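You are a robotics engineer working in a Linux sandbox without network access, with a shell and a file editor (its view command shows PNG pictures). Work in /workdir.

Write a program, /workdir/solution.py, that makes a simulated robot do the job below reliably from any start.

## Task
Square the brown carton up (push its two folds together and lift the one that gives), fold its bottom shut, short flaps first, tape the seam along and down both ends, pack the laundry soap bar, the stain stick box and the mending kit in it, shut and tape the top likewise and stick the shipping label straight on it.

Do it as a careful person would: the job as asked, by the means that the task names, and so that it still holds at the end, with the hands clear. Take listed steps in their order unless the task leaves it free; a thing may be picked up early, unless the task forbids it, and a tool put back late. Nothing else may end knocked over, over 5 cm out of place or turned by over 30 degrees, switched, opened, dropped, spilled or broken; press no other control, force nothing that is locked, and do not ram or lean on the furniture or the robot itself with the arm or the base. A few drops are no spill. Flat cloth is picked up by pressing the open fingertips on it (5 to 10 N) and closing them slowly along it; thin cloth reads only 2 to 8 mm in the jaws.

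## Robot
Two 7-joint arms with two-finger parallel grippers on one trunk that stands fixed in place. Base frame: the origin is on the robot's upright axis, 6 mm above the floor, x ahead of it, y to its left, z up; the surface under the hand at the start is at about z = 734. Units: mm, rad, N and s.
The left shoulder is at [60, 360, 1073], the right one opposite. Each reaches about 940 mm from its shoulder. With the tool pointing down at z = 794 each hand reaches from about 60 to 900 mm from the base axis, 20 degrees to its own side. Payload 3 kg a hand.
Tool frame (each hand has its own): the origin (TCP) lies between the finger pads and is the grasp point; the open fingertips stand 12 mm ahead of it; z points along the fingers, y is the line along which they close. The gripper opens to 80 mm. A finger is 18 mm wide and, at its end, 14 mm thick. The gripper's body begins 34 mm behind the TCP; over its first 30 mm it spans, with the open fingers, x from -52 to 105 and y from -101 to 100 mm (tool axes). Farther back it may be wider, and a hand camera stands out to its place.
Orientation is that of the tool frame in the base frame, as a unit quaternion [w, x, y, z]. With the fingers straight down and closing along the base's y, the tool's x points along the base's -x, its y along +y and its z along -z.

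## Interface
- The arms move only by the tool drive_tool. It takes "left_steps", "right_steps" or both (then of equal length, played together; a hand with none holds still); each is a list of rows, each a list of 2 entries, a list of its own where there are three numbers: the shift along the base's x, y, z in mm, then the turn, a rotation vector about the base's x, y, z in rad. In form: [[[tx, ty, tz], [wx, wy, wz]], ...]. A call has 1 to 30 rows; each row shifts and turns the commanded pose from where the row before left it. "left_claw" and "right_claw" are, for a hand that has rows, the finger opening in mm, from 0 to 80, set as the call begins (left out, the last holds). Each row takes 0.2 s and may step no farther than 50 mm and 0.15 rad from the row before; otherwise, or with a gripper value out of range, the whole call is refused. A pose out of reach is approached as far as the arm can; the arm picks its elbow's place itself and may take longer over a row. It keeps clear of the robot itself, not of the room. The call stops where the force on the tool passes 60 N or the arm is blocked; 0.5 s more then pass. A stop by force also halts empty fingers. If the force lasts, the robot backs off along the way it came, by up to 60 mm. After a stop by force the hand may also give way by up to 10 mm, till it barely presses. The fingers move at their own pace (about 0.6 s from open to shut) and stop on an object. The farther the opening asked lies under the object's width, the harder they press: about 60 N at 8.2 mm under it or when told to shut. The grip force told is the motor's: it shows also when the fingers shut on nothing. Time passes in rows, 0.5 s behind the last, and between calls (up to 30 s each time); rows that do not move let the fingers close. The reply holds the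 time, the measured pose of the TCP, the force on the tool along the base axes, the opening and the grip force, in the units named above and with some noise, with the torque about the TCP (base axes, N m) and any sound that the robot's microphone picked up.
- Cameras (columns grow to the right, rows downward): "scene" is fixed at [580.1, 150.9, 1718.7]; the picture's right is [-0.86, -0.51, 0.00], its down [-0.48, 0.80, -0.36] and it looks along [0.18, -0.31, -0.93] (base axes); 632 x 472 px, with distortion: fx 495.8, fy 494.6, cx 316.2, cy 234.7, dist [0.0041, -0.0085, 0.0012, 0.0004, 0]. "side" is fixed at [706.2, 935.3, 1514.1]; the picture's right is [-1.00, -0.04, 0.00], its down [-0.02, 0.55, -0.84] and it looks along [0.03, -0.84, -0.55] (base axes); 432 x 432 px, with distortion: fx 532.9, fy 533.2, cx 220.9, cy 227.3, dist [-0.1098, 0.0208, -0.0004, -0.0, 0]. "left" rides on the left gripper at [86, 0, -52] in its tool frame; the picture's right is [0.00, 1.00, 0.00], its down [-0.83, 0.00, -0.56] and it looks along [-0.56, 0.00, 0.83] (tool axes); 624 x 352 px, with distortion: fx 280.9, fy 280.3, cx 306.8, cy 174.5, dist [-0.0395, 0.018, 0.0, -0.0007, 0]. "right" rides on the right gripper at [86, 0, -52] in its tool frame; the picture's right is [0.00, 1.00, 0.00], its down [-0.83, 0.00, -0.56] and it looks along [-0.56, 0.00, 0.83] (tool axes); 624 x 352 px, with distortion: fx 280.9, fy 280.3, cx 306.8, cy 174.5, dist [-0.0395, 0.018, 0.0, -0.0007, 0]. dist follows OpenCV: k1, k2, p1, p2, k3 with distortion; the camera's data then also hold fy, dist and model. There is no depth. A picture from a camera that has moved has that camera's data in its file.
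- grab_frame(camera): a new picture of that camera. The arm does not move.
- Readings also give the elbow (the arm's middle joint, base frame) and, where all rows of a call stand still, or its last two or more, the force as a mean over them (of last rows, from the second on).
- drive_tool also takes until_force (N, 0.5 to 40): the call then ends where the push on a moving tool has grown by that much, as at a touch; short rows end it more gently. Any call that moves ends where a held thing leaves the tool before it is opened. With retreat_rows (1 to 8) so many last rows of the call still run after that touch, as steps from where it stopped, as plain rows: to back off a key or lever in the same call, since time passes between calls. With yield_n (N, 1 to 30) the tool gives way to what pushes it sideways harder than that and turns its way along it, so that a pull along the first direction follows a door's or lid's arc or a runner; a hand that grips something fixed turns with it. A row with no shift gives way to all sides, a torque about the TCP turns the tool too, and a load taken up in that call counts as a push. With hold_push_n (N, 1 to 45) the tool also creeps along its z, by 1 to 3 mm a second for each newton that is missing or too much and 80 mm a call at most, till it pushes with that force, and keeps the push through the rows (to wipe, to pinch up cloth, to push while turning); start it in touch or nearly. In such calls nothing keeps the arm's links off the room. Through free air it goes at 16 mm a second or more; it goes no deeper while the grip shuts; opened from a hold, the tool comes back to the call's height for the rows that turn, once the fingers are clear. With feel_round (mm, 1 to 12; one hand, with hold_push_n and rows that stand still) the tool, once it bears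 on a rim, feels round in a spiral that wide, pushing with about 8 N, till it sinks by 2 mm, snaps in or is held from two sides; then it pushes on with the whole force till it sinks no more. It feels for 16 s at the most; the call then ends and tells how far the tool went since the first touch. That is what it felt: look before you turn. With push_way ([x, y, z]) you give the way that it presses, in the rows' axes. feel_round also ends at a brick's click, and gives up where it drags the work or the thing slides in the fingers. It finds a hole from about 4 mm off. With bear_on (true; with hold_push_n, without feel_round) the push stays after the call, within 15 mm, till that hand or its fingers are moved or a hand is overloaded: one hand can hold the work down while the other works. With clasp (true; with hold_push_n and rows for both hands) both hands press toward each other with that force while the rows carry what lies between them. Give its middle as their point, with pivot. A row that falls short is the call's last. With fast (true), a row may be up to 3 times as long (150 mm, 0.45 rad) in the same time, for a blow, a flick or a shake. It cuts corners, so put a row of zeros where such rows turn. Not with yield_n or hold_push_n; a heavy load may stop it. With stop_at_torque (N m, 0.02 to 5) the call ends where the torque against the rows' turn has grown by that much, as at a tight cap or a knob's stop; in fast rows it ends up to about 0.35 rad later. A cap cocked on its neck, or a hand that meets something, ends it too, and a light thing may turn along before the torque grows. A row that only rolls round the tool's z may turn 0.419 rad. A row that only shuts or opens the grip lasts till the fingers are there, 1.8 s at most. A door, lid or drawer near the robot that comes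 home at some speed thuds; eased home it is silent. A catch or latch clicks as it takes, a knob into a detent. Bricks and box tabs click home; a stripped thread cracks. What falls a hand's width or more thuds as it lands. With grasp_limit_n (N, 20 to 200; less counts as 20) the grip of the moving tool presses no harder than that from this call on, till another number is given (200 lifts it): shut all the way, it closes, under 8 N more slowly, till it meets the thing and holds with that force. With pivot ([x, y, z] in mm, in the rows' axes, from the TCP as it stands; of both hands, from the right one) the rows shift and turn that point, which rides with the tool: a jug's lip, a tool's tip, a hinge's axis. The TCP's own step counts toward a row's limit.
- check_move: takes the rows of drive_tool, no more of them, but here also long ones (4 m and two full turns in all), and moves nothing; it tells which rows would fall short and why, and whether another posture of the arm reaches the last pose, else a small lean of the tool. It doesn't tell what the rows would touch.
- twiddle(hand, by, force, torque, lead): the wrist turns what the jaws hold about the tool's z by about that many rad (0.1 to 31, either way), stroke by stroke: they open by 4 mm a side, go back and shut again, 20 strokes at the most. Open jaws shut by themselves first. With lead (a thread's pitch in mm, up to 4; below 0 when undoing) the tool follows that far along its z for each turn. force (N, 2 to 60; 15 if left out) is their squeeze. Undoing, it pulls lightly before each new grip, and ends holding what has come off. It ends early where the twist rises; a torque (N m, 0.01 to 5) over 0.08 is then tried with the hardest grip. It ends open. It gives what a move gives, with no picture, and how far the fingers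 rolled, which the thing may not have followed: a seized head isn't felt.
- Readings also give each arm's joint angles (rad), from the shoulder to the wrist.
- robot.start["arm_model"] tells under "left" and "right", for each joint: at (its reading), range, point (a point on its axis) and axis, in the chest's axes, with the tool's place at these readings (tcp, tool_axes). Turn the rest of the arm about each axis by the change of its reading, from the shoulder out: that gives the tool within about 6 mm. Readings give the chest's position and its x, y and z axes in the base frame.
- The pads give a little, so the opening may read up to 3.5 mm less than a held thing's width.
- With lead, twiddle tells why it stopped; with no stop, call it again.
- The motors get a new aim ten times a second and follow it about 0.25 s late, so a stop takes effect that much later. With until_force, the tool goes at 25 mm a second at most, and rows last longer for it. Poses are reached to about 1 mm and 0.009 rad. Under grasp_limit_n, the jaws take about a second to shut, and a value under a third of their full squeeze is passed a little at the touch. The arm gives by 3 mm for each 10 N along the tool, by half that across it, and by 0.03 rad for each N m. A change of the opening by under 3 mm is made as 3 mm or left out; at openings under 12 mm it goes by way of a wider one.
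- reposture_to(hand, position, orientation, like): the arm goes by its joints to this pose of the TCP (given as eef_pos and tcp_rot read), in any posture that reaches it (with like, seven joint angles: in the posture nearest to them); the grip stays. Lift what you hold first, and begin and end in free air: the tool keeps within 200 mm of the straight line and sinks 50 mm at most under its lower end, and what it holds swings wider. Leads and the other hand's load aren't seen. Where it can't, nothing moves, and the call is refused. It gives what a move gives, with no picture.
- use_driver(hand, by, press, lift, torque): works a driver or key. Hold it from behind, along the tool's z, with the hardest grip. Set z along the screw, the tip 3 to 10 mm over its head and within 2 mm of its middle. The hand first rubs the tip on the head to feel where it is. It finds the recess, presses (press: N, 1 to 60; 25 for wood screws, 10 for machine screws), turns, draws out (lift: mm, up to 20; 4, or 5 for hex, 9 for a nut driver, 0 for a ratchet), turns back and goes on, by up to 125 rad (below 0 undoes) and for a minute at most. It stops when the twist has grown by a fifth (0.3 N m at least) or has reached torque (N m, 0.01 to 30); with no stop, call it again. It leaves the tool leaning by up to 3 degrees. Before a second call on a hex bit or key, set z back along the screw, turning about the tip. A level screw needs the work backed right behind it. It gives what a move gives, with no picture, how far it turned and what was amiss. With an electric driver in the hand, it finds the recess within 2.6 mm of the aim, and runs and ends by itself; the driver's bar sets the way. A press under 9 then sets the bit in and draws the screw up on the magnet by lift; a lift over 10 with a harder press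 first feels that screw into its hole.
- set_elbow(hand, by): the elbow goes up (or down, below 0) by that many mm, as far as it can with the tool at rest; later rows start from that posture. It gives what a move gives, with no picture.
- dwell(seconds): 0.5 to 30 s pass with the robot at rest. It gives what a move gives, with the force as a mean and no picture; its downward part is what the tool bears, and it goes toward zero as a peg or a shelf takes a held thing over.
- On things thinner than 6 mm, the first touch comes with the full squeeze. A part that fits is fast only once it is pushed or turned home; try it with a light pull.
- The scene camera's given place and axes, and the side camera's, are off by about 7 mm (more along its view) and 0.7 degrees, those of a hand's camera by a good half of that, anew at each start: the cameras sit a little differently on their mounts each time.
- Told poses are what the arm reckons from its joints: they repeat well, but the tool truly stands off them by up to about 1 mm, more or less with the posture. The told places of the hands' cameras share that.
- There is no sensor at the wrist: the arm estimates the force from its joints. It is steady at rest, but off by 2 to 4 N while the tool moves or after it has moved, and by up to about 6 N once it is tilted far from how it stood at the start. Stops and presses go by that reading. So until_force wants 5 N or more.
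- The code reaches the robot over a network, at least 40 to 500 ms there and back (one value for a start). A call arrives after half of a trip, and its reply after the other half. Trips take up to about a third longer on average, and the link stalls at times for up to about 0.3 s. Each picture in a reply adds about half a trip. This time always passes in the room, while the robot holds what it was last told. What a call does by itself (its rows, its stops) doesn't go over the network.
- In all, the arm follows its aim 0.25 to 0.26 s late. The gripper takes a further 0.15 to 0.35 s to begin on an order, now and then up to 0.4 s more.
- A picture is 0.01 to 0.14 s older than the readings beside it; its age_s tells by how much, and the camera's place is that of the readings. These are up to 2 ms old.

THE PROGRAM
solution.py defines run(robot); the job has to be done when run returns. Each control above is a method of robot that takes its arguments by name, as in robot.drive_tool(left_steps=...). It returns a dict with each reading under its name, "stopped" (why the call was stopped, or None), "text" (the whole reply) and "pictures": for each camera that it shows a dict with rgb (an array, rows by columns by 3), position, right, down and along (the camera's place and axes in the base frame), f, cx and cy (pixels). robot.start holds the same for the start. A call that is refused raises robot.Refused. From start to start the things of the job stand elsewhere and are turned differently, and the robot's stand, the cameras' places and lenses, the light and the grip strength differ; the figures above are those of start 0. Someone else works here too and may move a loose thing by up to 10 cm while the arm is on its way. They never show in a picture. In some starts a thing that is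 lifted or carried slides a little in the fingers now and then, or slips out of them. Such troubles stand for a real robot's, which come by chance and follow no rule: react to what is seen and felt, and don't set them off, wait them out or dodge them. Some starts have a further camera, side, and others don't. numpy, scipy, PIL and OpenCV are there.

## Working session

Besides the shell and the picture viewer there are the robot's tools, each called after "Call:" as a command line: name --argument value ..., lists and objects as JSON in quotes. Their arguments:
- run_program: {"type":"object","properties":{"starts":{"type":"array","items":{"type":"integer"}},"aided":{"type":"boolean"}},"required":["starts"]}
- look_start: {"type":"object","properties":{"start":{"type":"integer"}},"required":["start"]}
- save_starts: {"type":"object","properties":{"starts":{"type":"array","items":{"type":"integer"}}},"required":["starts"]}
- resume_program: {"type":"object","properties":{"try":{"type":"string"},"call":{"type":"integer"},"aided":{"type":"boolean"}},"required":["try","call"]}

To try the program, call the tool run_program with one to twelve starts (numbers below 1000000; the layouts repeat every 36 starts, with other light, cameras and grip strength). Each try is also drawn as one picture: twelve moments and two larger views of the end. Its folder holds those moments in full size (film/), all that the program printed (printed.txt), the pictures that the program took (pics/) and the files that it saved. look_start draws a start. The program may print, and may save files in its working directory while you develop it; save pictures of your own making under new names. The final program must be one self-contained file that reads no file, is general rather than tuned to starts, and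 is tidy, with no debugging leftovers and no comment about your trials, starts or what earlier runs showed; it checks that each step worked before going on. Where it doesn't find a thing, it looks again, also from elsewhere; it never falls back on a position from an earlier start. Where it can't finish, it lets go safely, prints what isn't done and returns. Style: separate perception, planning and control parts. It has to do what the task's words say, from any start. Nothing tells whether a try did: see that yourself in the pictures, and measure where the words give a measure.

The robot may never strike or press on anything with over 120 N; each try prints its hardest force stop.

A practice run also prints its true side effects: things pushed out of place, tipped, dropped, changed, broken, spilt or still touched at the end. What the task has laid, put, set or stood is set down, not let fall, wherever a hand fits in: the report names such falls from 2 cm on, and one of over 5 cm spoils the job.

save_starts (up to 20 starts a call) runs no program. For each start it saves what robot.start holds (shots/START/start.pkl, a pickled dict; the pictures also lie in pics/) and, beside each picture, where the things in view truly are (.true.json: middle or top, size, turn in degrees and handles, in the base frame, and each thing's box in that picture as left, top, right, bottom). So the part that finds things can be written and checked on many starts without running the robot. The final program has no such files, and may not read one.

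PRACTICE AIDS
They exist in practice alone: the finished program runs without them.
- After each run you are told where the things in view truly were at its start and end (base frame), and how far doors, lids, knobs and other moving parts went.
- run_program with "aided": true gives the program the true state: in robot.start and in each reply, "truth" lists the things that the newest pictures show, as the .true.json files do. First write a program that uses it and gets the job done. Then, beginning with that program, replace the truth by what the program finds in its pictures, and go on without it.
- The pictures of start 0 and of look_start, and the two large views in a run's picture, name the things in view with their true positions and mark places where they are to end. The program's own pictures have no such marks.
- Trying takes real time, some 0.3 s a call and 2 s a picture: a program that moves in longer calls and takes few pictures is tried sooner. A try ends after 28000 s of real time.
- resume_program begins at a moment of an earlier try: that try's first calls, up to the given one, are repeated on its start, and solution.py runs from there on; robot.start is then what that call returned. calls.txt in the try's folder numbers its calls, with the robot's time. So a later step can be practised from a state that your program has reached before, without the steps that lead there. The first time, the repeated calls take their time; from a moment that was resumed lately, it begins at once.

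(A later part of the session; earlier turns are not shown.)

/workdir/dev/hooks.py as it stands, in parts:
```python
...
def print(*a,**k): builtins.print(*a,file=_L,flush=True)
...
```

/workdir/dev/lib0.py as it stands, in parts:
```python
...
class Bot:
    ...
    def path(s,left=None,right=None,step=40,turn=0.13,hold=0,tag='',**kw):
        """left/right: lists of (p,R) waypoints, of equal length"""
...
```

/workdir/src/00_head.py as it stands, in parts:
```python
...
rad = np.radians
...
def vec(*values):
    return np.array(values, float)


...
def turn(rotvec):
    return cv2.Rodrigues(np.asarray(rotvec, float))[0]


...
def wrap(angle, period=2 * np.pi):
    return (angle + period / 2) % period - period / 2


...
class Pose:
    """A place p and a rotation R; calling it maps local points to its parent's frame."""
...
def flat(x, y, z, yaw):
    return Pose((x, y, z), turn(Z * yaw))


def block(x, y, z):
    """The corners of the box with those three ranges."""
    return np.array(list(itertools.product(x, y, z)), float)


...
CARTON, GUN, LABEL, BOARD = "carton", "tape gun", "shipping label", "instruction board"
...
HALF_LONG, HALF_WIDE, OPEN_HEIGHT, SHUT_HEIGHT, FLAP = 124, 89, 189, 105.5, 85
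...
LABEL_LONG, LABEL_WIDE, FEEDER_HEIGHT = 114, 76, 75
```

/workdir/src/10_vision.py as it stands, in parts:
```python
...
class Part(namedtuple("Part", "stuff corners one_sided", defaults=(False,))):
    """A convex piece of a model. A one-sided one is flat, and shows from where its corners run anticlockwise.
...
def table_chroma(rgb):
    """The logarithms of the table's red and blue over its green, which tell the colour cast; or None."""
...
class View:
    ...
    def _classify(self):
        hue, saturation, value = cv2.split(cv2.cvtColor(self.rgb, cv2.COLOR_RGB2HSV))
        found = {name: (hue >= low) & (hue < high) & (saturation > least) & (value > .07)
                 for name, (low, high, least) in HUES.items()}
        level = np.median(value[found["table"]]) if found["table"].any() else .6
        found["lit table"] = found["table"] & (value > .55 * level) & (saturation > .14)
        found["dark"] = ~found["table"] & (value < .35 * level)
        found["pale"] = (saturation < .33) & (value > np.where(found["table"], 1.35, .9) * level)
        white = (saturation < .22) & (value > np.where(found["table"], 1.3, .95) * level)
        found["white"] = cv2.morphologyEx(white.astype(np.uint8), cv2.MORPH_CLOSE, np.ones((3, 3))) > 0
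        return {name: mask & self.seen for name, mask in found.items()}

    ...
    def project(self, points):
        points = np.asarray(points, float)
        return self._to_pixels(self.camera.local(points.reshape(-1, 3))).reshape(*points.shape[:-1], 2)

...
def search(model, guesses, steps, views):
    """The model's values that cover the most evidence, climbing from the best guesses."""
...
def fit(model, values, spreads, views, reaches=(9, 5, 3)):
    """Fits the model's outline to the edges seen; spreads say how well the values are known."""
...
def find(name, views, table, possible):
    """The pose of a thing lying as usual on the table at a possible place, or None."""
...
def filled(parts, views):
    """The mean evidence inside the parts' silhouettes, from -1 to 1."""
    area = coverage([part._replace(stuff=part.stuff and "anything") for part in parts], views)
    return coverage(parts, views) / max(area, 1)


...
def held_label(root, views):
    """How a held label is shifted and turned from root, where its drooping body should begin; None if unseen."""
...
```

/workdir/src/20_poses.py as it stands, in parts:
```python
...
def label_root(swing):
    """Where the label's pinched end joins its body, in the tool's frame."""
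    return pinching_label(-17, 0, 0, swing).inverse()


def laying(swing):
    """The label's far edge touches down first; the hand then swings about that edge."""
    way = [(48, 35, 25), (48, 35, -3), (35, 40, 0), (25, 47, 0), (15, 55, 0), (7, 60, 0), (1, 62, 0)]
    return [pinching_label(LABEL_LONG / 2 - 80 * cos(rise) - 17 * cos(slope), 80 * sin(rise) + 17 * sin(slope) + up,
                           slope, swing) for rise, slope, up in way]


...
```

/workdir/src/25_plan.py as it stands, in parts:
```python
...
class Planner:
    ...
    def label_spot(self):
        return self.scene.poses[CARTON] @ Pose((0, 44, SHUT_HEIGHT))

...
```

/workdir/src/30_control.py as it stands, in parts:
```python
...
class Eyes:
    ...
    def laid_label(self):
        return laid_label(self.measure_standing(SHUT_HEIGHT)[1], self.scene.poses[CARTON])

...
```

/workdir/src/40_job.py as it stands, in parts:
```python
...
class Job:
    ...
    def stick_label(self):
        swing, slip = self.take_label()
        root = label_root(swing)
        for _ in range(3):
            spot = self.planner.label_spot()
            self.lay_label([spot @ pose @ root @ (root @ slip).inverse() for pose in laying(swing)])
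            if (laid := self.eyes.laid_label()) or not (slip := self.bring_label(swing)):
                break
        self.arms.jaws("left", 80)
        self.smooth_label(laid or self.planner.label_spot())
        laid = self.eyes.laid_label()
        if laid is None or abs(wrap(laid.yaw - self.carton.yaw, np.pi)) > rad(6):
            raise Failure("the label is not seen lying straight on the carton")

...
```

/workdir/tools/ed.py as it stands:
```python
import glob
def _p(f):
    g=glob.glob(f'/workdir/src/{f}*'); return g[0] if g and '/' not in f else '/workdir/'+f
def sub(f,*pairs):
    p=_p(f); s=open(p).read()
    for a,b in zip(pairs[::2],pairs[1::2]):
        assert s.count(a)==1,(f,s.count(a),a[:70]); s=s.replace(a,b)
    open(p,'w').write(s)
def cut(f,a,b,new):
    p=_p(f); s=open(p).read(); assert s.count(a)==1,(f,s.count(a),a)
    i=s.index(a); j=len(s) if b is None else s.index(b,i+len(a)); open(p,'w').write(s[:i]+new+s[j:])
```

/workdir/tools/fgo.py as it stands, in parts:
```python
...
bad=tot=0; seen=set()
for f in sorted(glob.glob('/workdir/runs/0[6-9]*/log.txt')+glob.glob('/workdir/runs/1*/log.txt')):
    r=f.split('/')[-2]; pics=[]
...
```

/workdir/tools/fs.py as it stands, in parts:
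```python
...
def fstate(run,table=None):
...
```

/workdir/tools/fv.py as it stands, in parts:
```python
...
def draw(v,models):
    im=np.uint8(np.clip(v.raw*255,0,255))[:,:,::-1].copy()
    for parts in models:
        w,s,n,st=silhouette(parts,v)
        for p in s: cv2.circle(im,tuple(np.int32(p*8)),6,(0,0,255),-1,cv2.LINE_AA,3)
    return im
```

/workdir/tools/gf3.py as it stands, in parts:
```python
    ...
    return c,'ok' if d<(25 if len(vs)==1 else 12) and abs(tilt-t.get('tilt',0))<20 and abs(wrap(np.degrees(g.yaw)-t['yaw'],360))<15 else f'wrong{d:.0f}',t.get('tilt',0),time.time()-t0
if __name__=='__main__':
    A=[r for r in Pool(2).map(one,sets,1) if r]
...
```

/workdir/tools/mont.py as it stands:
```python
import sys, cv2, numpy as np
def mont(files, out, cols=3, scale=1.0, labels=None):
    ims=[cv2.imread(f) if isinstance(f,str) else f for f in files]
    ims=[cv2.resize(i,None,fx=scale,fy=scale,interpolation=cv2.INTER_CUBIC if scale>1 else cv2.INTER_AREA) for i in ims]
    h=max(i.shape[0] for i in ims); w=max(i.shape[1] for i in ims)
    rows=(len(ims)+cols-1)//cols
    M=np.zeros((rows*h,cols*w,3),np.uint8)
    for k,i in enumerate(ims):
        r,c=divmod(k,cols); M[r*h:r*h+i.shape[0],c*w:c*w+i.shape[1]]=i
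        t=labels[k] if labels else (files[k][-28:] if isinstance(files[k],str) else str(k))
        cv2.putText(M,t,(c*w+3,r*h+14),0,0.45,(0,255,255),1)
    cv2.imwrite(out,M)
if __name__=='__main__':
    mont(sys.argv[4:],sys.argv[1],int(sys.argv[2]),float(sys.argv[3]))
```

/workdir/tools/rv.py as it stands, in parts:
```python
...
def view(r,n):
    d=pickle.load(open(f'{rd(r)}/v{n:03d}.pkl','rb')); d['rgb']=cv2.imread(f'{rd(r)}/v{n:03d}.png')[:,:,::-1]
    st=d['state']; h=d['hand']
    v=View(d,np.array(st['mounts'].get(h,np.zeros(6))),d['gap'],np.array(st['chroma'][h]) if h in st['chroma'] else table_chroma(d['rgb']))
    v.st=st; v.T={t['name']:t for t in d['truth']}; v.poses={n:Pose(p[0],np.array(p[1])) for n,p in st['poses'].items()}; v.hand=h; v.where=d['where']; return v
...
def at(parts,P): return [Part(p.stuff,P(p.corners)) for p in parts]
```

View /tmp/m.png

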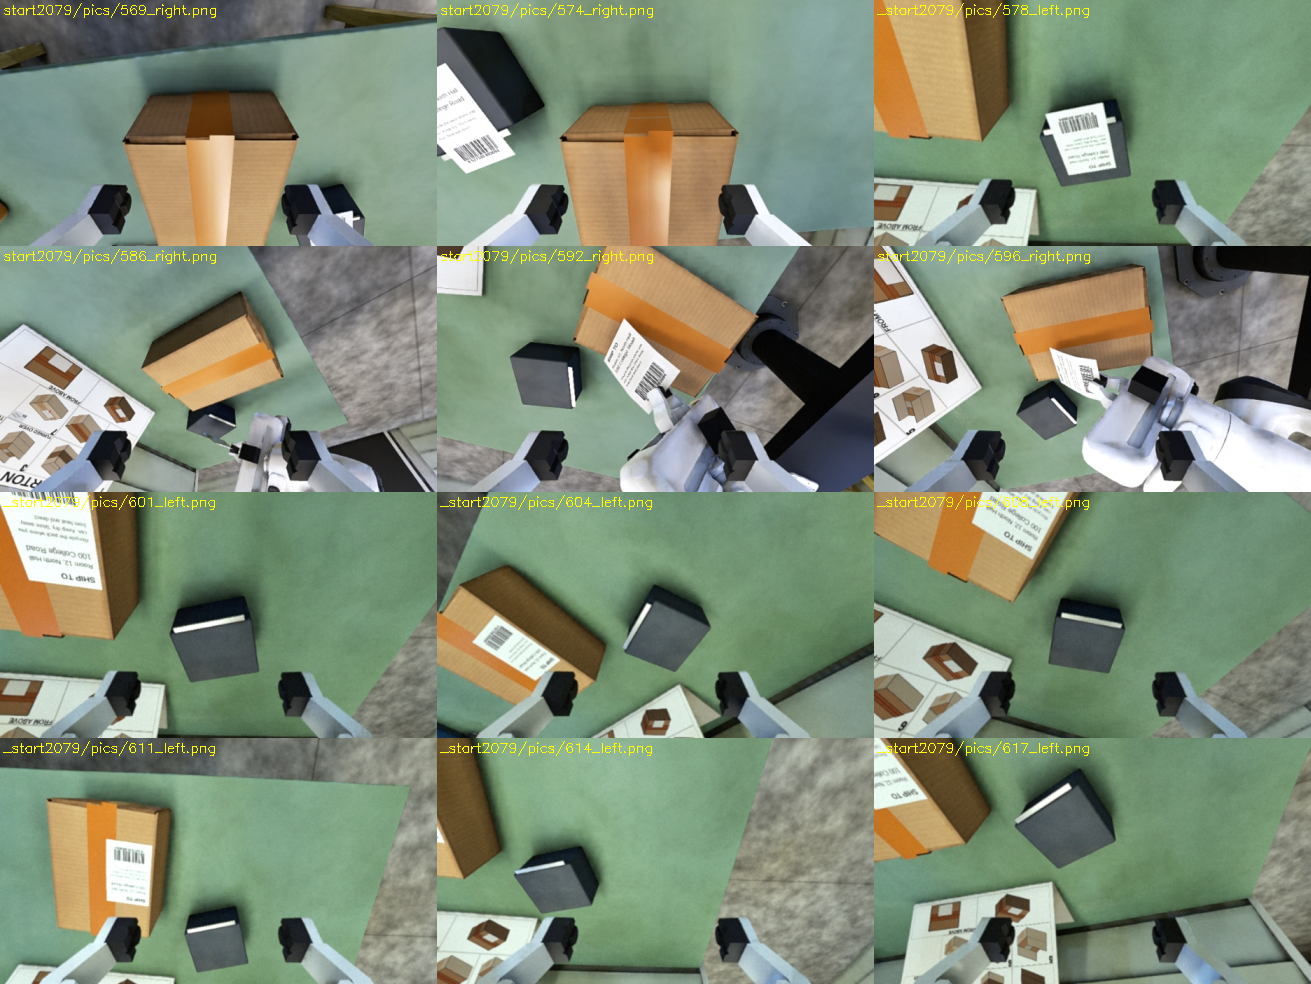

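View /tmp/n.png

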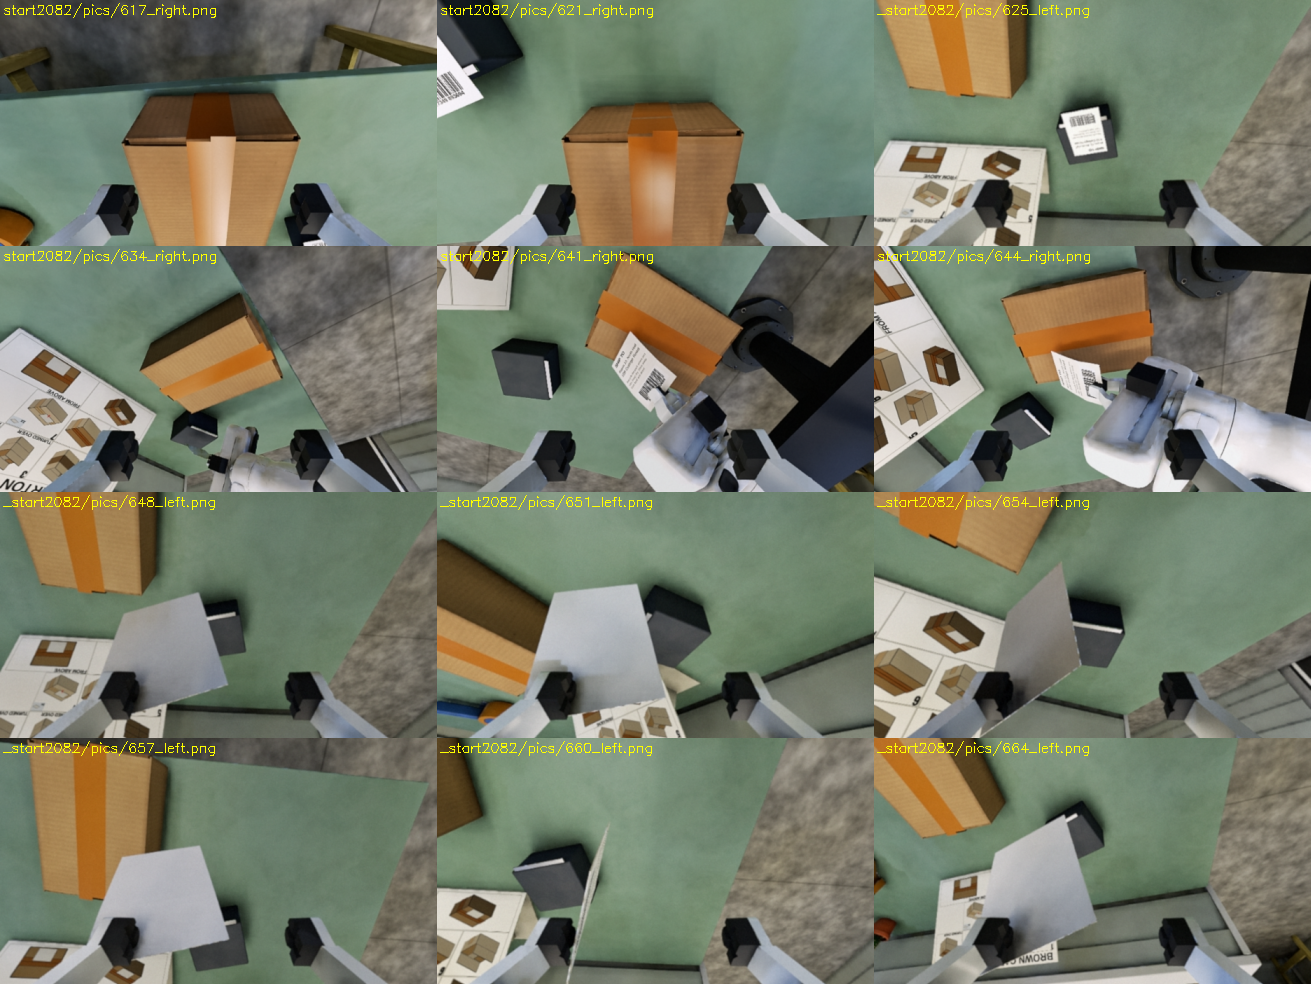

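```bash
cd /workdir && grep -n "def held_label" -B1 -A42 src/10_vision.py; grep -n "^def fit(" -B42 -A62 src/10_vision.py | cut -d- -f2- ; cat runs/125_start2079/pics/592_right.json; echo; grep -h "held_label" runs/12[04]*/log.txt runs/10[2-9]*/log.txt | awk '{print $3}' | paste -sd' ' | fold -w 200
```

```text
463-
464:def held_label(root, views):
465-    """How a held label is shifted and turned from root, where its drooping body should begin; None if unseen."""
466-    def model(values):
467-        body = root @ flat(values[0], values[1], 0, values[2]) @ Pose(0 * X, turn(Y * values[3]))
468-        return [Part("label", body(block((0, LABEL_WIDE), (-LABEL_WIDE / 2, LABEL_WIDE / 2), [0])))]
469-
470-    found = fit(model, (0, 0, 0, .25), vec(3, 3, .1, .1), views, (14, 9, 5, 3))
471-    return flat(*found.values[:2], 0, found.values[2]) if filled(model(found.values), views) > 0 else None
472-
473-
474-def laid_label(views, carton):
475-    """The label's pose on the shut carton, or None."""
476-    guesses = [(*carton(x, y, 0)[:2], carton.yaw) for x in (-30, 0, 30) for y in (-44, 0, 44)]
477-    return locate([LABEL_PART], guesses, views, carton.p[2] + SHUT_HEIGHT, least=.4)
478-
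479-
480-def calibrate(views, mounts, carton, table, height_doubt):
481-    """Fits the cameras' mounts, in place, so that all views agree on the flat carton; gives its pose."""
482-    def model(values):
483-        for mount, error in zip(mounts, values[4:].reshape(-1, 6)):
484-            mount[:] = error
485-        return placed(PARTS[CARTON], values, values[3])
486-
487-    spreads = np.r_[15, 15, .1, height_doubt, np.tile((3, 3, 4, .006, .006, .006), len(mounts))]
488-    start = np.r_[carton.p[:2], carton.yaw, table, np.zeros(6 * len(mounts))]
489-    values = fit(model, start, spreads, views, (16, 9, 5, 3)).values
490-    model(values)
491-    return flat(values[0], values[1], values[3], values[2])
492-
493-
494-def fit_tube(views, pose):
495-    """The opened carton's pose and the angle of its end walls in degrees, or None."""
496-    def model(values):
497-        return placed(tube_parts(values[3]), values, pose.p[2])
498-
499-    guesses = [(*pose(0, y, 0)[:2], pose.yaw, angle) for y in (-40, 0, 40) for angle in rad(np.arange(10, 131, 10))]
500-    found = fit(model, search(model, guesses, (10, 10, .05, .08), views), vec(15, 15, .1, .2), views)
501-    if found.support < .5:
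502-        return None
503-    return flat(*found.values[:2], pose.p[2], found.values[2]), np.degrees(found.values[3])
504-
505-
506-Standing = namedtuple("Standing", "pose skew long_flaps")
    covered = {part.stuff: np.zeros(view.seen.shape, np.uint8) for part in parts}
    for part, spots, hull, rows in zip(parts, pixels, hulls, pick):
        if not part.faces(view):
            continue
        first = len(weights)
        for a, b in zip(hull, np.roll(hull, -1)):
            count = int(np.clip(np.linalg.norm(spots[b] - spots[a]) / 5, 1, 60))
            for t in (np.arange(count) + .5) / count:
                weights.append((1 - t) * rows[a] + t * rows[b])
                ways.append(unit(part.corners[b] - part.corners[a]))
                stuffs.append(part.stuff)
        outline = view.project(np.array(weights[first:]) @ corners)
        cv2.fillPoly(covered[part.stuff], [np.int32(8 * outline)], 1, shift=3)
    weights, stuffs = np.array(weights), np.array(stuffs)
    spots = view.project(weights @ corners)
    normals = (view.project(weights @ corners + ways) - spots) @ [[0, -1], [1, 0]]
    normals /= np.linalg.norm(normals, axis=1, keepdims=True) + 1e-9
    keep = sample(view.seen, spots[:, None] + vec(-4, 4)[:, None] * normals[:, None]).min(1) > .99
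    for stuff, mask in covered.items():
        beside = sample(mask, spots + 2.5 * normals) < .01
        keep &= (stuffs != stuff) | beside if stuff else (stuffs != stuff) & beside
    return weights[keep], spots[keep], normals[keep], stuffs[keep]


def find_edges(view, spots, normals, stuffs, reach):
    """Where the stuff ends along each normal, and whether it does so within reach pixels."""
    offsets = np.arange(-reach - 3.5, reach + 4)
    lines = spots[:, None] + offsets[:, None] * normals[:, None]
    profiles = np.zeros(lines.shape[:2])
    for stuff in set(stuffs):
        profiles[stuffs == stuff] = sample(view.evidence(stuff), lines[stuffs == stuff])
    drops = np.lib.stride_tricks.sliding_window_view(profiles, 8, 1) @ vec(1, 1, 1, 1, -1, -1, -1, -1) / 4
    places = np.arange(-reach, reach + 1)
    best = np.argmax(drops - .2 * np.abs(places) / reach, 1)
    rough = spots + places[best, None] * normals
    colours = sample(view.raw, rough[:, None] + np.linspace(-2.5, 2.5, 21)[:, None] * normals[:, None])
    change = colours[:, :1] - colours[:, -1:]
    inside = np.sum((colours - colours[:, -1:]) * change, 2) / (np.sum(change ** 2, 2) + 1e-6)
    fine = 5.25 * (np.clip(inside, 0, 1).mean(1) - .5)
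    return rough + fine[:, None] * normals, drops[np.arange(len(best)), best] > .7


233:def fit(model, values, spreads, views, reaches=(9, 5, 3)):
    """Fits the model's outline to the edges seen; spreads say how well the values are known."""
    prior = values = np.array(values, float)
    for reach in reaches:
        matches, total = [], 0
        for view in views:
            weights, spots, normals, stuffs = silhouette(model(values), view)
            total += len(spots)
            if len(spots):
                edges, found = find_edges(view, spots, normals, stuffs, reach)
                matches.append((view, weights[found], edges[found], normals[found]))

        def misfit(scaled):
            corners = np.vstack([part.corners for part in model(prior + scaled * spreads)])
            gaps = [np.sum((view.project(w @ corners) - e) * n, 1) for view, w, e, n in matches]
            return np.concatenate([scaled] + [np.sign(gap) * np.sqrt(np.log1p(gap ** 2)) for gap in gaps])

        solved = least_squares(misfit, (values - prior) / spreads, max_nfev=25)
        values = prior + solved.x * spreads
    close = int(np.sum(np.abs(solved.fun[len(values):]) < 1.2))
    return Fit(values, close / max(total, 1), close)


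def placed(parts, values, table):
    pose = flat(values[0], values[1], table, values[2])
    return [part.moved(pose) for part in parts]


def good_parts(name):
    length, width, height = GOODS[name]
    return [Part(name, block((-length / 2, length / 2), (-width / 2, width / 2), (0, height)))]


def flat_carton_parts():
    def panel(half, left, right):
        return Part("card",
                    np.array([(x, y, z + dz) for x in (-half, half) for y, z in (left, right) for dz in (-2, 2)]))

    return [panel(HALF_TUBE, (118, 2), (-118, 2)), panel(HALF_TUBE - 4, (-122, 2), (-288, 8)),
            panel(HALF_TUBE - 4, (118, 6), (-48, 12)), panel(HALF_TUBE, (-52, 12), (-288, 12)),
            panel(50.5, (LEFT_FOLD, 6), (-50, 12)), panel(50.5, (-50, 12), (RIGHT_FOLD, 12))]


def tube_parts(angle):
    """The opened carton lying on a long wall, its end walls raised to that angle."""
    top = vec(0, -170 * np.cos(angle), 8 + 170 * np.sin(angle))
    long_walls = block((-HALF_TUBE, HALF_TUBE), (-120, 120), [0])
    end_walls = block((4 - HALF_TUBE, HALF_TUBE - 4), (-HALF_LONG, HALF_LONG), [2])
    return [Part("card", np.r_[long_walls, long_walls + top, end_walls, end_walls + top - 4 * Z])]


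def standing_parts(height, skew, long_flaps=(), short_flaps=()):
    """The standing carton up to the height of its shut top, and its raised flaps (angles inward)."""
    shapes = [block((-HALF_LONG, HALF_LONG), (-HALF_WIDE, HALF_WIDE), (0, height - 4))]
    for side, angle in zip((1, -1), long_flaps):
        shapes.append(Pose((0, side * 87, height - 2), turn(X * side * angle))(block((-119, 119), (-2, 2), (0, FLAP))))
    for side, angle in zip((1, -1), short_flaps):
        shapes.append(Pose((side * 122, 0, height - 6), turn(-Y * side * angle))(block((-2, 2), (-83, 83), (0, FLAP))))
    return [Part("card", corners + skew * corners[:, 1:2] * X) for corners in shapes]


GUN_ROLL = Part("roll", drum(*GUN_HUB[:2], 53.5, (5, 53)))
GUN_CORE = Part("blue", drum(*GUN_HUB[:2], 37, [GUN_HUB[2]]), True)
{"position": [746.4, -179.9, 1141.8], "right": [-0.9397, -0.3421, 0.0014], "down": [-0.2955, 0.8138, 0.5005], "along": [-0.1723, 0.4699, -0.8658], "f": 280.9, "cx": 306.8, "cy": 174.5, "fy": 280.3, "dist": [-0.0395, 0.018, 0.0, -0.0007, 0], "model": "radial", "age_s": 0.075}
4.1,-1.7,-2.1 4.0,-2.4,-0.7 -0.2,-2.2,-1.7 4.1,-0.9,-1.4 5.6,-1.5,-1.7 1.5,0.6,-1.3 4.0,0.9,-0.7 -0.1,1.1,-1.5 0.6,-2.3,-2.3 1.1,1.3,-1.3 13.1,-0.4,-2.4 8.3,2.7,1.4 1.8,0.5,-1.1 0.1,1.3,-0.3 2.7,-0.7,
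-2.5 0.2,2.3,-0.6 -0.3,0.2,-1.0 8.7,-1.4,-2.2 2.5,-0.8,-1.3 0.9,-0.6,-2.7 -3.2,1.8,-2.1 -1.2,1.2,-1.2 2.5,1.7,-1.4 -1.5,-0.0,-1.4 6.7,0.9,-0.9 0.2,-0.9,-0.3 1.4,0.5,-1.2 3.3,-0.9,-2.1 3.9,0.7,-1.2 3.4
,-0.4,-1.3 2.3,2.0,-0.6 2.0,-0.4,-1.8 -1.2,0.6,-2.4 2.4,1.0,-2.4 0.6,-0.2,-1.7 5.3,1.3,-0.9 12.8,-0.5,0.5 1.8,-1.0,-1.9 0.7,-1.9,-2.7 6.8,2.9,-2.2 2.3,0.4,-1.5 4.6,-0.5,-1.6 0.8,1.7,-1.2 3.5,-2.9,-1.8
 -0.4,1.0,-1.8 None None 3.0,0.4,-1.1 -0.2,-1.0,-1.2 4.9,1.4,-0.7 3.9,1.7,-2.3 2.0,1.6,-0.5 2.0,-1.6,-1.5 1.9,0.2,-1.1 2.6,1.3,-1.1 3.9,1.0,-0.7 -1.4,1.4,-1.5 2.4,0.9,-2.2 5.1,3.3,-1.0 -3.6,1.1,0.5 2.
3,-1.1,-0.7 -0.1,-1.5,-1.0 6.4,1.1,-0.5 2.6,-2.0,-1.9 7.6,-0.7,-2.9 5.1,-0.8,-1.2 6.7,1.6,-0.8 1.4,0.1,-0.9 5.0,-0.8,-0.7 0.7,-0.2,-1.0 0.7,-1.6,-1.0 1.6,-0.1,-1.6 None 1.5,-1.2,-2.2 0.8,4.7,-0.7
```

```bash
cd /workdir && grep -n "^def filled" -A16 src/10_vision.py; grep -n "^def search" -B16 -A22 src/10_vision.py | cut -d- -f2-; grep -n "^def locate" -A16 src/10_vision.py; grep -n "def label_spot" -A5 src/25_plan.py; cat > /tmp/t3.py <<'E'
from fs import *
ims=[]
for run,ns,c in (('125_start2079',('592_right','596_right'),(690,-92,-9)),('125_start2082',('641_right','644_right'),(700,-71,-9))):
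    sc,P,V=fstate(run); sc.poses[CARTON]=flat(c[0],c[1],sc.table,rad(c[2])); print(sc.table,V.ch['right'])
    root=P.label_spot()@laying(0)[0]@label_root(0)
    for n in ns:
        v=V(n)
        def model(values):
            body = root @ flat(values[0], values[1], 0, values[2]) @ Pose(0 * X, turn(Y * values[3]))
            return [Part("label", body(block((0, LABEL_WIDE), (-LABEL_WIDE / 2, LABEL_WIDE / 2), [0])))]
        f=fit(model, (0, 0, 0, .25), vec(3, 3, .1, .1), [v], (14, 9, 5, 3)); print(n,f,filled(model(f.values),[v]),table_chroma(v.raw*255))
        px=v.project(model((0,0,0,.25))[0].corners.mean(0)).astype(int)
        hsv=cv2.cvtColor(v.rgb,cv2.COLOR_RGB2HSV); print('  hsv',np.percentile(hsv[px[1]-10:px[1]+10,px[0]-10:px[0]+10].reshape(-1,3),[25,50,90],axis=0).round(2).tolist(),'level',np.median(hsv[...,2][v.colours['table']]))
        im=draw(v,[model(f.values)]); im2=im.copy(); im2[v.colours['white']]=(255,0,0); im2[v.colours['table']]//=2
        ims.append(np.vstack([im[60:300,150:450],im2[60:300,150:450]]))
cv2.imwrite('/tmp/n.png',np.hstack(ims))
E
./py /tmp/t3.py
```

```text
445:def filled(parts, views):
446-    """The mean evidence inside the parts' silhouettes, from -1 to 1."""
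447-    area = coverage([part._replace(stuff=part.stuff and "anything") for part in parts], views)
448-    return coverage(parts, views) / max(area, 1)
449-
450-
451-def close_up(name, pose, view, lifted):
452-    """The likeliest pose of a good between the fingers, near the expected one, and how well it is filled."""
453-    def moved(values):
454-        return pose @ Pose(values[:3], turn(values[3:]))
455-
456-    def model(values):
457-        return [part.moved(moved(values)) for part in PARTS[name]]
458-
459-    guesses = [(0, 0, -15 * np.sin(sag), 0, sag, 0) for sag in (0, .25, .5)[:3 if lifted else 1]]
460-    values = search(model, guesses, (3, 1, 2, 0, .08, 0) if lifted else (2, 2, 1, 0, 0, .04), [view])
461-    return moved(values), filled(model(values), [view])
    """The evidence inside the parts' silhouettes, summed over the views."""
    total = 0.
    for view, stuff in {(view, part.stuff) for view in views for part in parts if part.stuff and part.faces(view)}:
        image, outlines = view.evidence(stuff), view.outlines(parts, stuff)
        low = np.clip(np.vstack(outlines).min(0), 0, image.shape[::-1]).astype(int)
        high = np.clip(np.vstack(outlines).max(0) + 1, 0, image.shape[::-1]).astype(int)
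        window = image[low[1]:high[1], low[0]:high[0]]
        if window.size:
            mask = np.zeros(window.shape, np.uint8)
            for value, group in ((1, outlines), (0, view.outlines(parts, None))):
                for outline in group:
                    cv2.fillConvexPoly(mask, cv2.convexHull(np.int32(8 * (outline - low))), value, shift=3)
            total += cv2.mean(window, mask)[0] * cv2.countNonZero(mask)
    return total


165:def search(model, guesses, steps, views):
    """The model's values that cover the most evidence, climbing from the best guesses."""
    def score(values):
        return coverage(model(values), views)

    def climb(values):
        best = score(values)
        for scale in (1, .5, .25):
            moves = [sign * scale * move for move in np.diag(steps) if move.any() for sign in (1, -1)]
            for _ in range(20):
                scores = [score(values + move) for move in moves]
                if max(scores) <= best:
                    break
                values, best = values + moves[int(np.argmax(scores))], max(scores)
        return values

    return max(map(climb, sorted(np.array(guesses, float), key=score, reverse=True)[:4]), key=score)


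def silhouette(parts, view):
    """Points along the outline: their weights on the corners, pixels, outward normals and stuffs."""
    pixels = [view.project(part.corners) for part in parts]
    hulls = [cv2.convexHull(np.float32(p), returnPoints=False).ravel() for p in pixels]
319:def locate(parts, guesses, views, table, step=8., least=.45):
320-    """The pose on the table at which the parts match the views, or None."""
321-    def model(values):
322-        return placed(parts, values, table)
323-
324-    if not len(guesses):
325-        return None
326-    size = np.ptp(np.vstack([part.corners for part in parts]), axis=0).max()
327-    rough = search(model, guesses, (step, step, 2 * step / size), views)
328-    found = fit(model, rough, vec(15, 15, .2), views)
329-    if found.support < least or found.count < 14 or filled(model(found.values), views) < .15:
330-        return None
331-    return flat(found.values[0], found.values[1], table, found.values[2])
332-
333-
334-def guesses_at(points, anchor, yaws):
335-    """Poses at which a thing's point anchor lies at one of the points."""
748:    def label_spot(self):
749-        return self.scene.poses[CARTON] @ Pose((0, 44, SHUT_HEIGHT))
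750-
751-    def _peeling(self, swing, *onward):
752-        return Stroke("left", [*(self.scene.poses[LABEL] @ pose for pose in peeling(swing)), *onward], 24)
753-
745.2304980554775 [array([-0.2 , -0.08]), array([-0.21, -0.06]), array([-0.17, -0.09])]
592_right Fit(values=array([5.67, 4.44, 0.  , 0.23]), support=0.1346153846153846, count=7) -0.8961824953445066 [-0.18 -0.18]
  hsv [[37.46, 0.24, 0.88], [37.7, 0.24, 0.97], [38.16, 0.24, 1.03]] level 0.6093229
596_right Fit(values=array([0.  , 0.  , 0.  , 0.25]), support=0.0, count=0) -0.9967069154774973 [-0.18 -0.16]
  hsv [[38.41, 0.23, 1.04], [38.66, 0.23, 1.07], [38.84, 0.23, 1.09]] level 0.61871445
735.603921226709 [array([-0.23, -0.13]), array([-0.23, -0.11]), array([-0.18, -0.13])]
641_right Fit(values=array([-0.07,  3.93, -0.04,  0.19]), support=0.2727272727272727, count=12) -0.8795686039544638 [-0.18 -0.19]
  hsv [[28.75, 0.24, 0.83], [29.1, 0.24, 0.9], [29.95, 0.25, 0.94]] level 0.5262501
644_right Fit(values=array([ 0.1 ,  4.33, -0.04,  0.21]), support=0.32432432432432434, count=12) -0.7833675564681725 [-0.19 -0.17]
  hsv [[28.83, 0.23, 0.96], [29.1, 0.23, 0.98], [29.6, 0.23, 1.03]] level 0.554173
```

View /tmp/n.png

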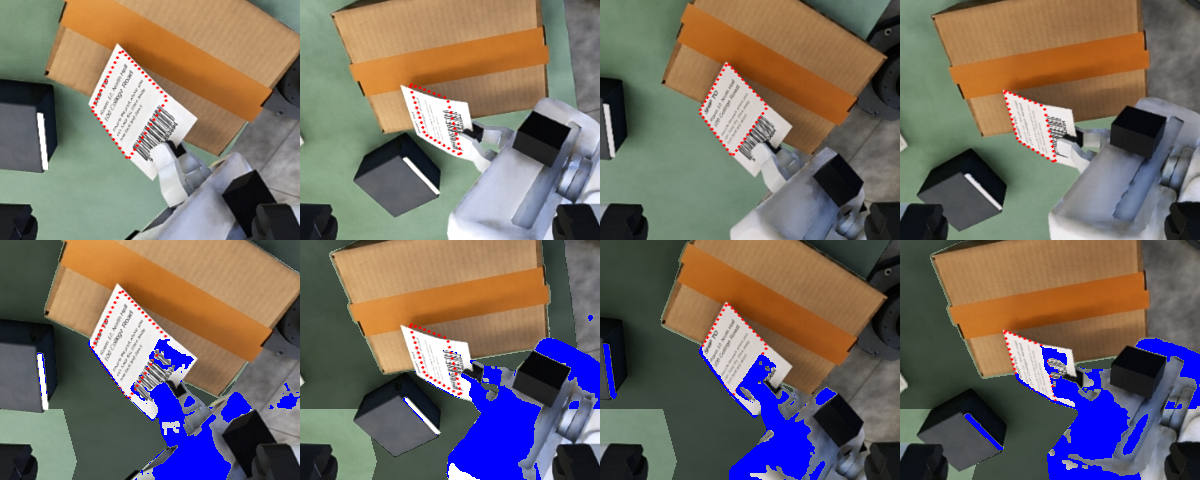

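```bash
cd /workdir && cat tools/rv.py | head -30; cat > tools/lw.py <<'E'
"""label whiteness stats over dev runs"""
from rv import *
import multiprocessing as mp,re
cv2.setNumThreads(1)
def one(r):
    L=open(f'/workdir/runs/{r}/log.txt').read()
    if 'STEP 11' not in L or 'STEP 0' not in L: return []
    L=L[L.index('STEP 11'):].splitlines(); out=[]; stage='feeder'
    for k,l in enumerate(L):
        if 'take_label' in l and stage=='feeder': stage='peeled'
        if 'lay_label' in l: stage='laid'
        m=re.match(r'\[(\d+)\].* PIC',l)
        if not m: continue
        kind='held' if k+1<len(L) and 'held_label' in L[k+1] else stage
        if kind=='peeled' or (kind=='held' and stage=='laid'): continue
        v=view(r,int(m[1])); t=v.T.get(LABEL); C=v.poses[CARTON]
        g=block(np.arange(-25,26,4.),np.arange(-25,26,4.),[0])
        if kind=='held': pts=(C@Pose((0,44,SHUT_HEIGHT))@laying(0)[0]@label_root(0)@Pose(0*X,turn(Y*.25)))(g+40*X)
        elif t: pts=g+t['centre']
        else: continue
        ok=v.at(v.seen,pts)>.99
        if ok.mean()<.6: continue
        hsv=cv2.cvtColor(v.rgb,cv2.COLOR_RGB2HSV); raw=cv2.cvtColor(cv2.GaussianBlur(v.raw,(0,0),.8),cv2.COLOR_RGB2HSV)
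        lev=np.median(hsv[...,2][v.colours['table']]); a=v.at(hsv,pts)[ok]; b=v.at(raw,pts)[ok]
        cp=C(block(np.arange(-100,101,10.),np.arange(-75,-35,5.),[SHUT_HEIGHT])); o2=v.at(v.seen,cp)>.99
        card=[np.percentile(v.at(x,cp)[o2][:,1],15) if o2.sum()>20 else np.nan for x in (hsv,raw)]
        out.append((r,int(m[1]),kind,np.median(a[:,1]),np.median(b[:,1]),np.median(a[:,2])/lev,v.at(v.colours['white'],pts)[ok].mean(),*card))
    return out
if __name__=='__main__':
    R=[os.path.basename(os.path.dirname(f)) for f in sorted(glob.glob('/workdir/runs/1*/log.txt')+glob.glob('/workdir/runs/09*/log.txt'))]
    with mp.Pool(2) as p: O=sum(p.map(one,R),[])
    for kind in ('feeder','held','laid'):
        A=np.array([o[3:] for o in O if o[2]==kind]); A=np.c_[A,A[:,:2].min(1)]
        print(kind,len(A),'cols: sat rawsat val/level white cardsat cardraw minsat'); print(np.nanpercentile(A,[0,2,10,50,90,98,100],axis=0).round(2))
    for o in sorted(O,key=lambda o:o[6])[:12]: print(*o[:3],np.round(o[3:],2))
E
time ./py tools/lw.py
```

```text
"""load views of a run"""
import sys,pickle,glob; sys.path[:0]=['/workdir/tools']
from mont import mont
for f in ('00_head','10_vision','20_poses'): exec(open(f'/workdir/src/{f}.py').read())
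np.set_printoptions(precision=1,suppress=True,linewidth=170)
def rd(r): return sorted(glob.glob(f'/workdir/runs/{r}')+glob.glob(f'/workdir/runs/{r}*'))[0]
def view(r,n):
    d=pickle.load(open(f'{rd(r)}/v{n:03d}.pkl','rb')); d['rgb']=cv2.imread(f'{rd(r)}/v{n:03d}.png')[:,:,::-1]
    st=d['state']; h=d['hand']
    v=View(d,np.array(st['mounts'].get(h,np.zeros(6))),d['gap'],np.array(st['chroma'][h]) if h in st['chroma'] else table_chroma(d['rgb']))
    v.st=st; v.T={t['name']:t for t in d['truth']}; v.poses={n:Pose(p[0],np.array(p[1])) for n,p in st['poses'].items()}; v.hand=h; v.where=d['where']; return v
def img(v): return np.uint8(np.clip(v.raw*255,0,255))[:,:,::-1].copy()
def draw(v,models,im=None):
    if im is None: im=img(v)
    for parts in models:
        w,s,n,st=silhouette(parts,v)
        for p in s: cv2.circle(im,tuple(np.int32(p*8)),6,(0,0,255),-1,cv2.LINE_AA,3)
    return im
def at(parts,P): return [Part(p.stuff,P(p.corners)) for p in parts]Traceback (most recent call last):
  File "/workdir/tools/lw.py", line 30, in <module>
    R=[os.path.basename(os.path.dirname(f)) for f in sorted(glob.glob('/workdir/runs/1*/log.txt')+glob.glob('/workdir/runs/09*/log.txt'))]
       ^^
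NameError: name 'os' is not defined. Did you mean: 'cos'? Or did you forget to import 'os'?

real	0m0.313s
user	0m0.239s
sys	0m0.045s
```

```bash
cd /workdir && sed -i 's/^import multiprocessing as mp,re/import multiprocessing as mp,re,os\nnp.set_printoptions(precision=2)/' tools/lw.py && time ./py tools/lw.py
```

```text
feeder 80 cols: sat rawsat val/level white cardsat cardraw minsat
[[0.01 0.   1.13 0.92 0.43 0.32 0.  ]
 [0.02 0.   1.26 0.95 0.43 0.39 0.  ]
 [0.04 0.01 1.37 0.97 0.45 0.46 0.01]
 [0.08 0.04 1.55 1.   0.51 0.49 0.03]
 [0.14 0.11 1.77 1.   0.56 0.6  0.07]
 [0.18 0.16 1.89 1.   0.6  0.62 0.14]
 [0.2  0.22 1.94 1.   0.63 0.62 0.14]]
held 82 cols: sat rawsat val/level white cardsat cardraw minsat
[[0.05 0.   1.25 0.   0.23 0.34 0.  ]
 [0.05 0.01 1.27 0.15 0.45 0.35 0.01]
 [0.08 0.02 1.34 0.99 0.49 0.42 0.02]
 [0.14 0.08 1.5  1.   0.53 0.5  0.07]
 [0.2  0.17 1.76 1.   0.59 0.57 0.13]
 [0.34 0.31 1.9  1.   0.6  0.6  0.31]
 [0.55 0.55 1.95 1.   0.62 0.6  0.55]]
laid 316 cols: sat rawsat val/level white cardsat cardraw minsat
[[0.01 0.   1.18 0.38 0.21 0.25 0.  ]
 [0.02 0.   1.33 0.97 0.43 0.36 0.  ]
 [0.04 0.01 1.39 1.   0.46 0.41 0.01]
 [0.09 0.03 1.6  1.   0.51 0.48 0.03]
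 [0.15 0.08 1.89 1.   0.56 0.56 0.07]
 [0.2  0.13 2.   1.   0.58 0.59 0.1 ]
 [0.22 0.19 2.15 1.   0.61 0.61 0.14]]
104_start86 623 held [0.55 0.55 1.46 0.   0.45 0.48]
109_start2037 566 held [0.24 0.01 1.43 0.02 0.5  0.34]
108_start2025 631 held [0.23 0.18 1.69 0.23 0.56 0.53]
104_start86 626 held [0.5  0.5  1.42 0.28 0.53 0.53]
102_start63 590 laid [0.22 0.   1.43 0.38 0.5  0.36]
103_start91 642 held [0.22 0.12 1.35 0.63 0.62 0.57]
109_start2037 603 laid [0.21 0.04 1.52 0.63 0.49 0.32]
109_start2038 552 held [0.21 0.19 1.51 0.74 0.56 0.55]
103_start95 608 held [0.22 0.07 1.76 0.75 0.57 0.49]
109_start2037 583 laid [0.21 0.04 1.53 0.77 0.48 0.32]
102_start63 571 laid [0.21 0.02 1.53 0.81 0.51 0.37]
124_start2068 553 feeder [0.09 0.01 1.13 0.92  nan  nan]
real	0m4.390s
user	0m5.528s
sys	0m0.595s
```

```bash
cd /workdir && grep -n '"white"' src/*.py | cut -c1-170; cat > tools/lr.py <<'E'
"""label perception regression over dev runs: feeder, held, laid"""
from rv import *
import multiprocessing as mp,re,os
np.set_printoptions(precision=2)
cv2.setNumThreads(1)
def err(P,t): return [np.nan]*3 if P is None else [*(P.p[:2]-t['centre'][:2]),np.degrees(wrap(P.yaw-rad(t['yaw']+90),np.pi))]
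_f=filled
def filled(*a):
    global FILL; FILL=_f(*a); return FILL
_fit=fit
def fit(*a):
    global SUP; r=_fit(*a); SUP=r.support; return r
def one(r):
    L=open(f'/workdir/runs/{r}/log.txt').read()
    if 'STEP 11' not in L or 'STEP 0' not in L: return []
    L=L[L.index('STEP 11'):].splitlines(); out=[]; stage='feeder'; prev=None
    for k,l in enumerate(L):
        if 'take_label' in l and stage=='feeder': stage='peeled'
        if 'lay_label' in l: stage='laid'
        m=re.match(r'\[(\d+)\].* PIC',l)
        if not m: continue
        n=int(m[1]); kind='held' if k+1<len(L) and 'held_label' in L[k+1] else stage
        if kind=='peeled': continue
        v=view(r,n); t=v.T.get(LABEL); C=v.poses[CARTON]
        if kind=='held':
            s=held_label(C@Pose((0,44,SHUT_HEIGHT))@laying(0)[0]@label_root(0),[v])
            out.append((r,n,'held' if stage!='laid' else 'reheld',*([np.nan]*3 if s is None else [*s.p[:2],np.degrees(s.yaw)]),FILL,SUP))
        elif kind=='feeder' and t: out.append((r,n,kind,*err(find(LABEL,[v],v.st['table'],lambda p:np.linalg.norm(p[:2]-t['centre'][:2])<150),t),FILL,SUP))
        elif kind=='laid' and prev and prev[0]==n-1 and t:
            f=re.search(r'fit_standing -> \(([-\d.]+),([-\d.]+),([-\d.]+)',L[k+1])
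            if f: out.append((r,n,kind,*err(laid_label([prev[1],v],flat(float(f[1]),float(f[2]),C.p[2],rad(float(f[3])))),t),FILL,SUP))
        prev=n,v
    return out
if __name__=='__main__':
    R=[os.path.basename(os.path.dirname(f)) for f in sorted(glob.glob('/workdir/runs/1*/log.txt')+glob.glob('/workdir/runs/09*/log.txt'))]
    with mp.Pool(2) as p: O=sum(p.map(one,R),[])
    for kind in ('feeder','held','laid'):
        A=np.array([o[3:] for o in O if o[2]==kind])
        print(kind,len(A),'x y yaw fill support'); print(np.nanpercentile(A,[0,5,50,95,100],axis=0).round(2))
    for o in O:
        if np.isnan(o[3]) or o[2]=='reheld' or abs(o[5])>4: print(*o[:3],np.round(o[3:],2))
E
./py tools/lr.py; ./py - <<'E'
from ed import *
sub('10_vision','''        white = (saturation < .22) & (value > np.where(found["table"], 1.3, .95) * level)
''','''        white = np.where(found["table"], (saturation < .22) & (value > 1.3 * level),
                         (saturation < .32) & (value > .95 * level))
''')
E
./py tools/lr.py
```

```text
src/10_vision.py:16:    "label": (-1, {"white": 1}),
src/10_vision.py:17:    "feeder": (.3, {"table": -1, "brown": -1, "yellow": -1, "white": .3, "dark": 1}),
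src/10_vision.py:86:        found["white"] = cv2.morphologyEx(white.astype(np.uint8), cv2.MORPH_CLOSE, np.ones((3, 3))) > 0
src/10_vision.py:350:         LABEL: ({"white": FEEDER_HEIGHT, "dark": 45}, 0 * X, range(-60, 61, 15))}
src/10_vision.py:425:    white = ground_map(views, "white", grid) + ground_map(views, "pale", grid) > .5multiprocessing.pool.RemoteTraceback: 
"""
Traceback (most recent call last):
  File "/workdir/tools/lr.py", line 28, in one
    elif kind=='feeder' and t: out.append((r,n,kind,*err(find(LABEL,[v],v.st['table'],lambda p:np.linalg.norm(p[:2]-t['centre'][:2])<150),t),FILL,SUP))
                                                                                                                                             ^^^^
NameError: name 'FILL' is not defined
"""

The above exception was the direct cause of the following exception:

Traceback (most recent call last):
  File "/workdir/tools/lr.py", line 36, in <module>
    with mp.Pool(2) as p: O=sum(p.map(one,R),[])
                                ~~~~~^^^^^^^
NameError: name 'FILL' is not defined
multiprocessing.pool.RemoteTraceback: 
"""
Traceback (most recent call last):
  File "/workdir/tools/lr.py", line 28, in one
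    elif kind=='feeder' and t: out.append((r,n,kind,*err(find(LABEL,[v],v.st['table'],lambda p:np.linalg.norm(p[:2]-t['centre'][:2])<150),t),FILL,SUP))
                                                                                                                                             ^^^^
NameError: name 'FILL' is not defined
"""

The above exception was the direct cause of the following exception:

Traceback (most recent call last):
  File "/workdir/tools/lr.py", line 36, in <module>
    with mp.Pool(2) as p: O=sum(p.map(one,R),[])
                                ~~~~~^^^^^^^
NameError: name 'FILL' is not defined
```

```bash
cd /workdir && sed -i 's/^_f=filled/FILL=SUP=np.nan\n_f=filled/' tools/lr.py && cp src/10_vision.py /tmp/new_vision.py && cp bak/src_124/10_vision.py src/ && echo OLD && ./py tools/lr.py 2>&1 | tail -32; cp /tmp/new_vision.py src/10_vision.py; echo NEW; ./py tools/lr.py 2>&1 | tail -32; ./py /tmp/t3.py | grep Fit
```

```text
OLD
numpy/lib/_nanfunctions_impl.py:1617: RuntimeWarning: All-NaN slice encountered
  return fnb._ureduce(a,
feeder 80 x y yaw fill support
[[-4.91 -3.71 -0.93   nan   nan]
 [-2.98 -1.52 -0.65   nan   nan]
 [-0.92  0.08 -0.13   nan   nan]
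 [ 1.15  1.83  0.51   nan   nan]
 [ 2.01  2.12  0.71   nan   nan]]
held 82 x y yaw fill support
[[-2.54 -2.77 -3.06   nan   nan]
 [-1.04 -2.35 -2.44   nan   nan]
 [ 1.93 -0.23 -1.33   nan   nan]
 [ 8.23  2.28 -0.4    nan   nan]
 [12.97  4.75  0.54   nan   nan]]
laid 158 x y yaw fill support
[[-4.17 -2.52 -1.04   nan   nan]
 [-2.31 -1.09 -0.55   nan   nan]
 [-0.45  0.29 -0.04   nan   nan]
 [ 1.19  1.87  0.61   nan   nan]
 [ 2.08  2.64  0.86   nan   nan]]
104_start86 623 held [nan nan nan nan nan]
104_start86 626 held [nan nan nan nan nan]
108_start2025 631 held [nan nan nan nan nan]
109_start2037 566 held [nan nan nan nan nan]
NEW
numpy/lib/_nanfunctions_impl.py:1617: RuntimeWarning: All-NaN slice encountered
  return fnb._ureduce(a,
feeder 80 x y yaw fill support
[[-4.91 -3.71 -0.93   nan   nan]
 [-2.98 -1.52 -0.65   nan   nan]
 [-0.92  0.08 -0.13   nan   nan]
 [ 1.15  1.83  0.51   nan   nan]
 [ 2.01  2.12  0.71   nan   nan]]
held 82 x y yaw fill support
[[-2.54 -2.79 -2.93   nan   nan]
 [-1.04 -2.51 -2.43   nan   nan]
 [ 1.97 -0.22 -1.3    nan   nan]
 [ 8.46  2.26 -0.39   nan   nan]
 [12.95  4.73  0.59   nan   nan]]
laid 158 x y yaw fill support
[[-4.15 -2.46 -1.09   nan   nan]
 [-2.26 -1.02 -0.64   nan   nan]
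 [-0.48  0.49 -0.05   nan   nan]
 [ 1.2   1.92  0.6    nan   nan]
 [ 2.08  3.19  0.85   nan   nan]]
104_start86 623 held [nan nan nan nan nan]
104_start86 626 held [nan nan nan nan nan]
592_right Fit(values=array([ 8.57,  1.73, -0.02,  0.16]), support=0.7547169811320755, count=40) 0.9675254384065816 [-0.18 -0.18]
596_right Fit(values=array([ 4.88,  2.9 , -0.05,  0.13]), support=0.717948717948718, count=28) 0.9183098591549296 [-0.18 -0.16]
641_right Fit(values=array([ 2.38,  3.13, -0.02,  0.21]), support=0.7045454545454546, count=31) 0.9388004895960833 [-0.18 -0.19]
644_right Fit(values=array([ 1.2 ,  3.23, -0.02,  0.21]), support=0.6216216216216216, count=23) 0.9258098223615466 [-0.19 -0.17]
```

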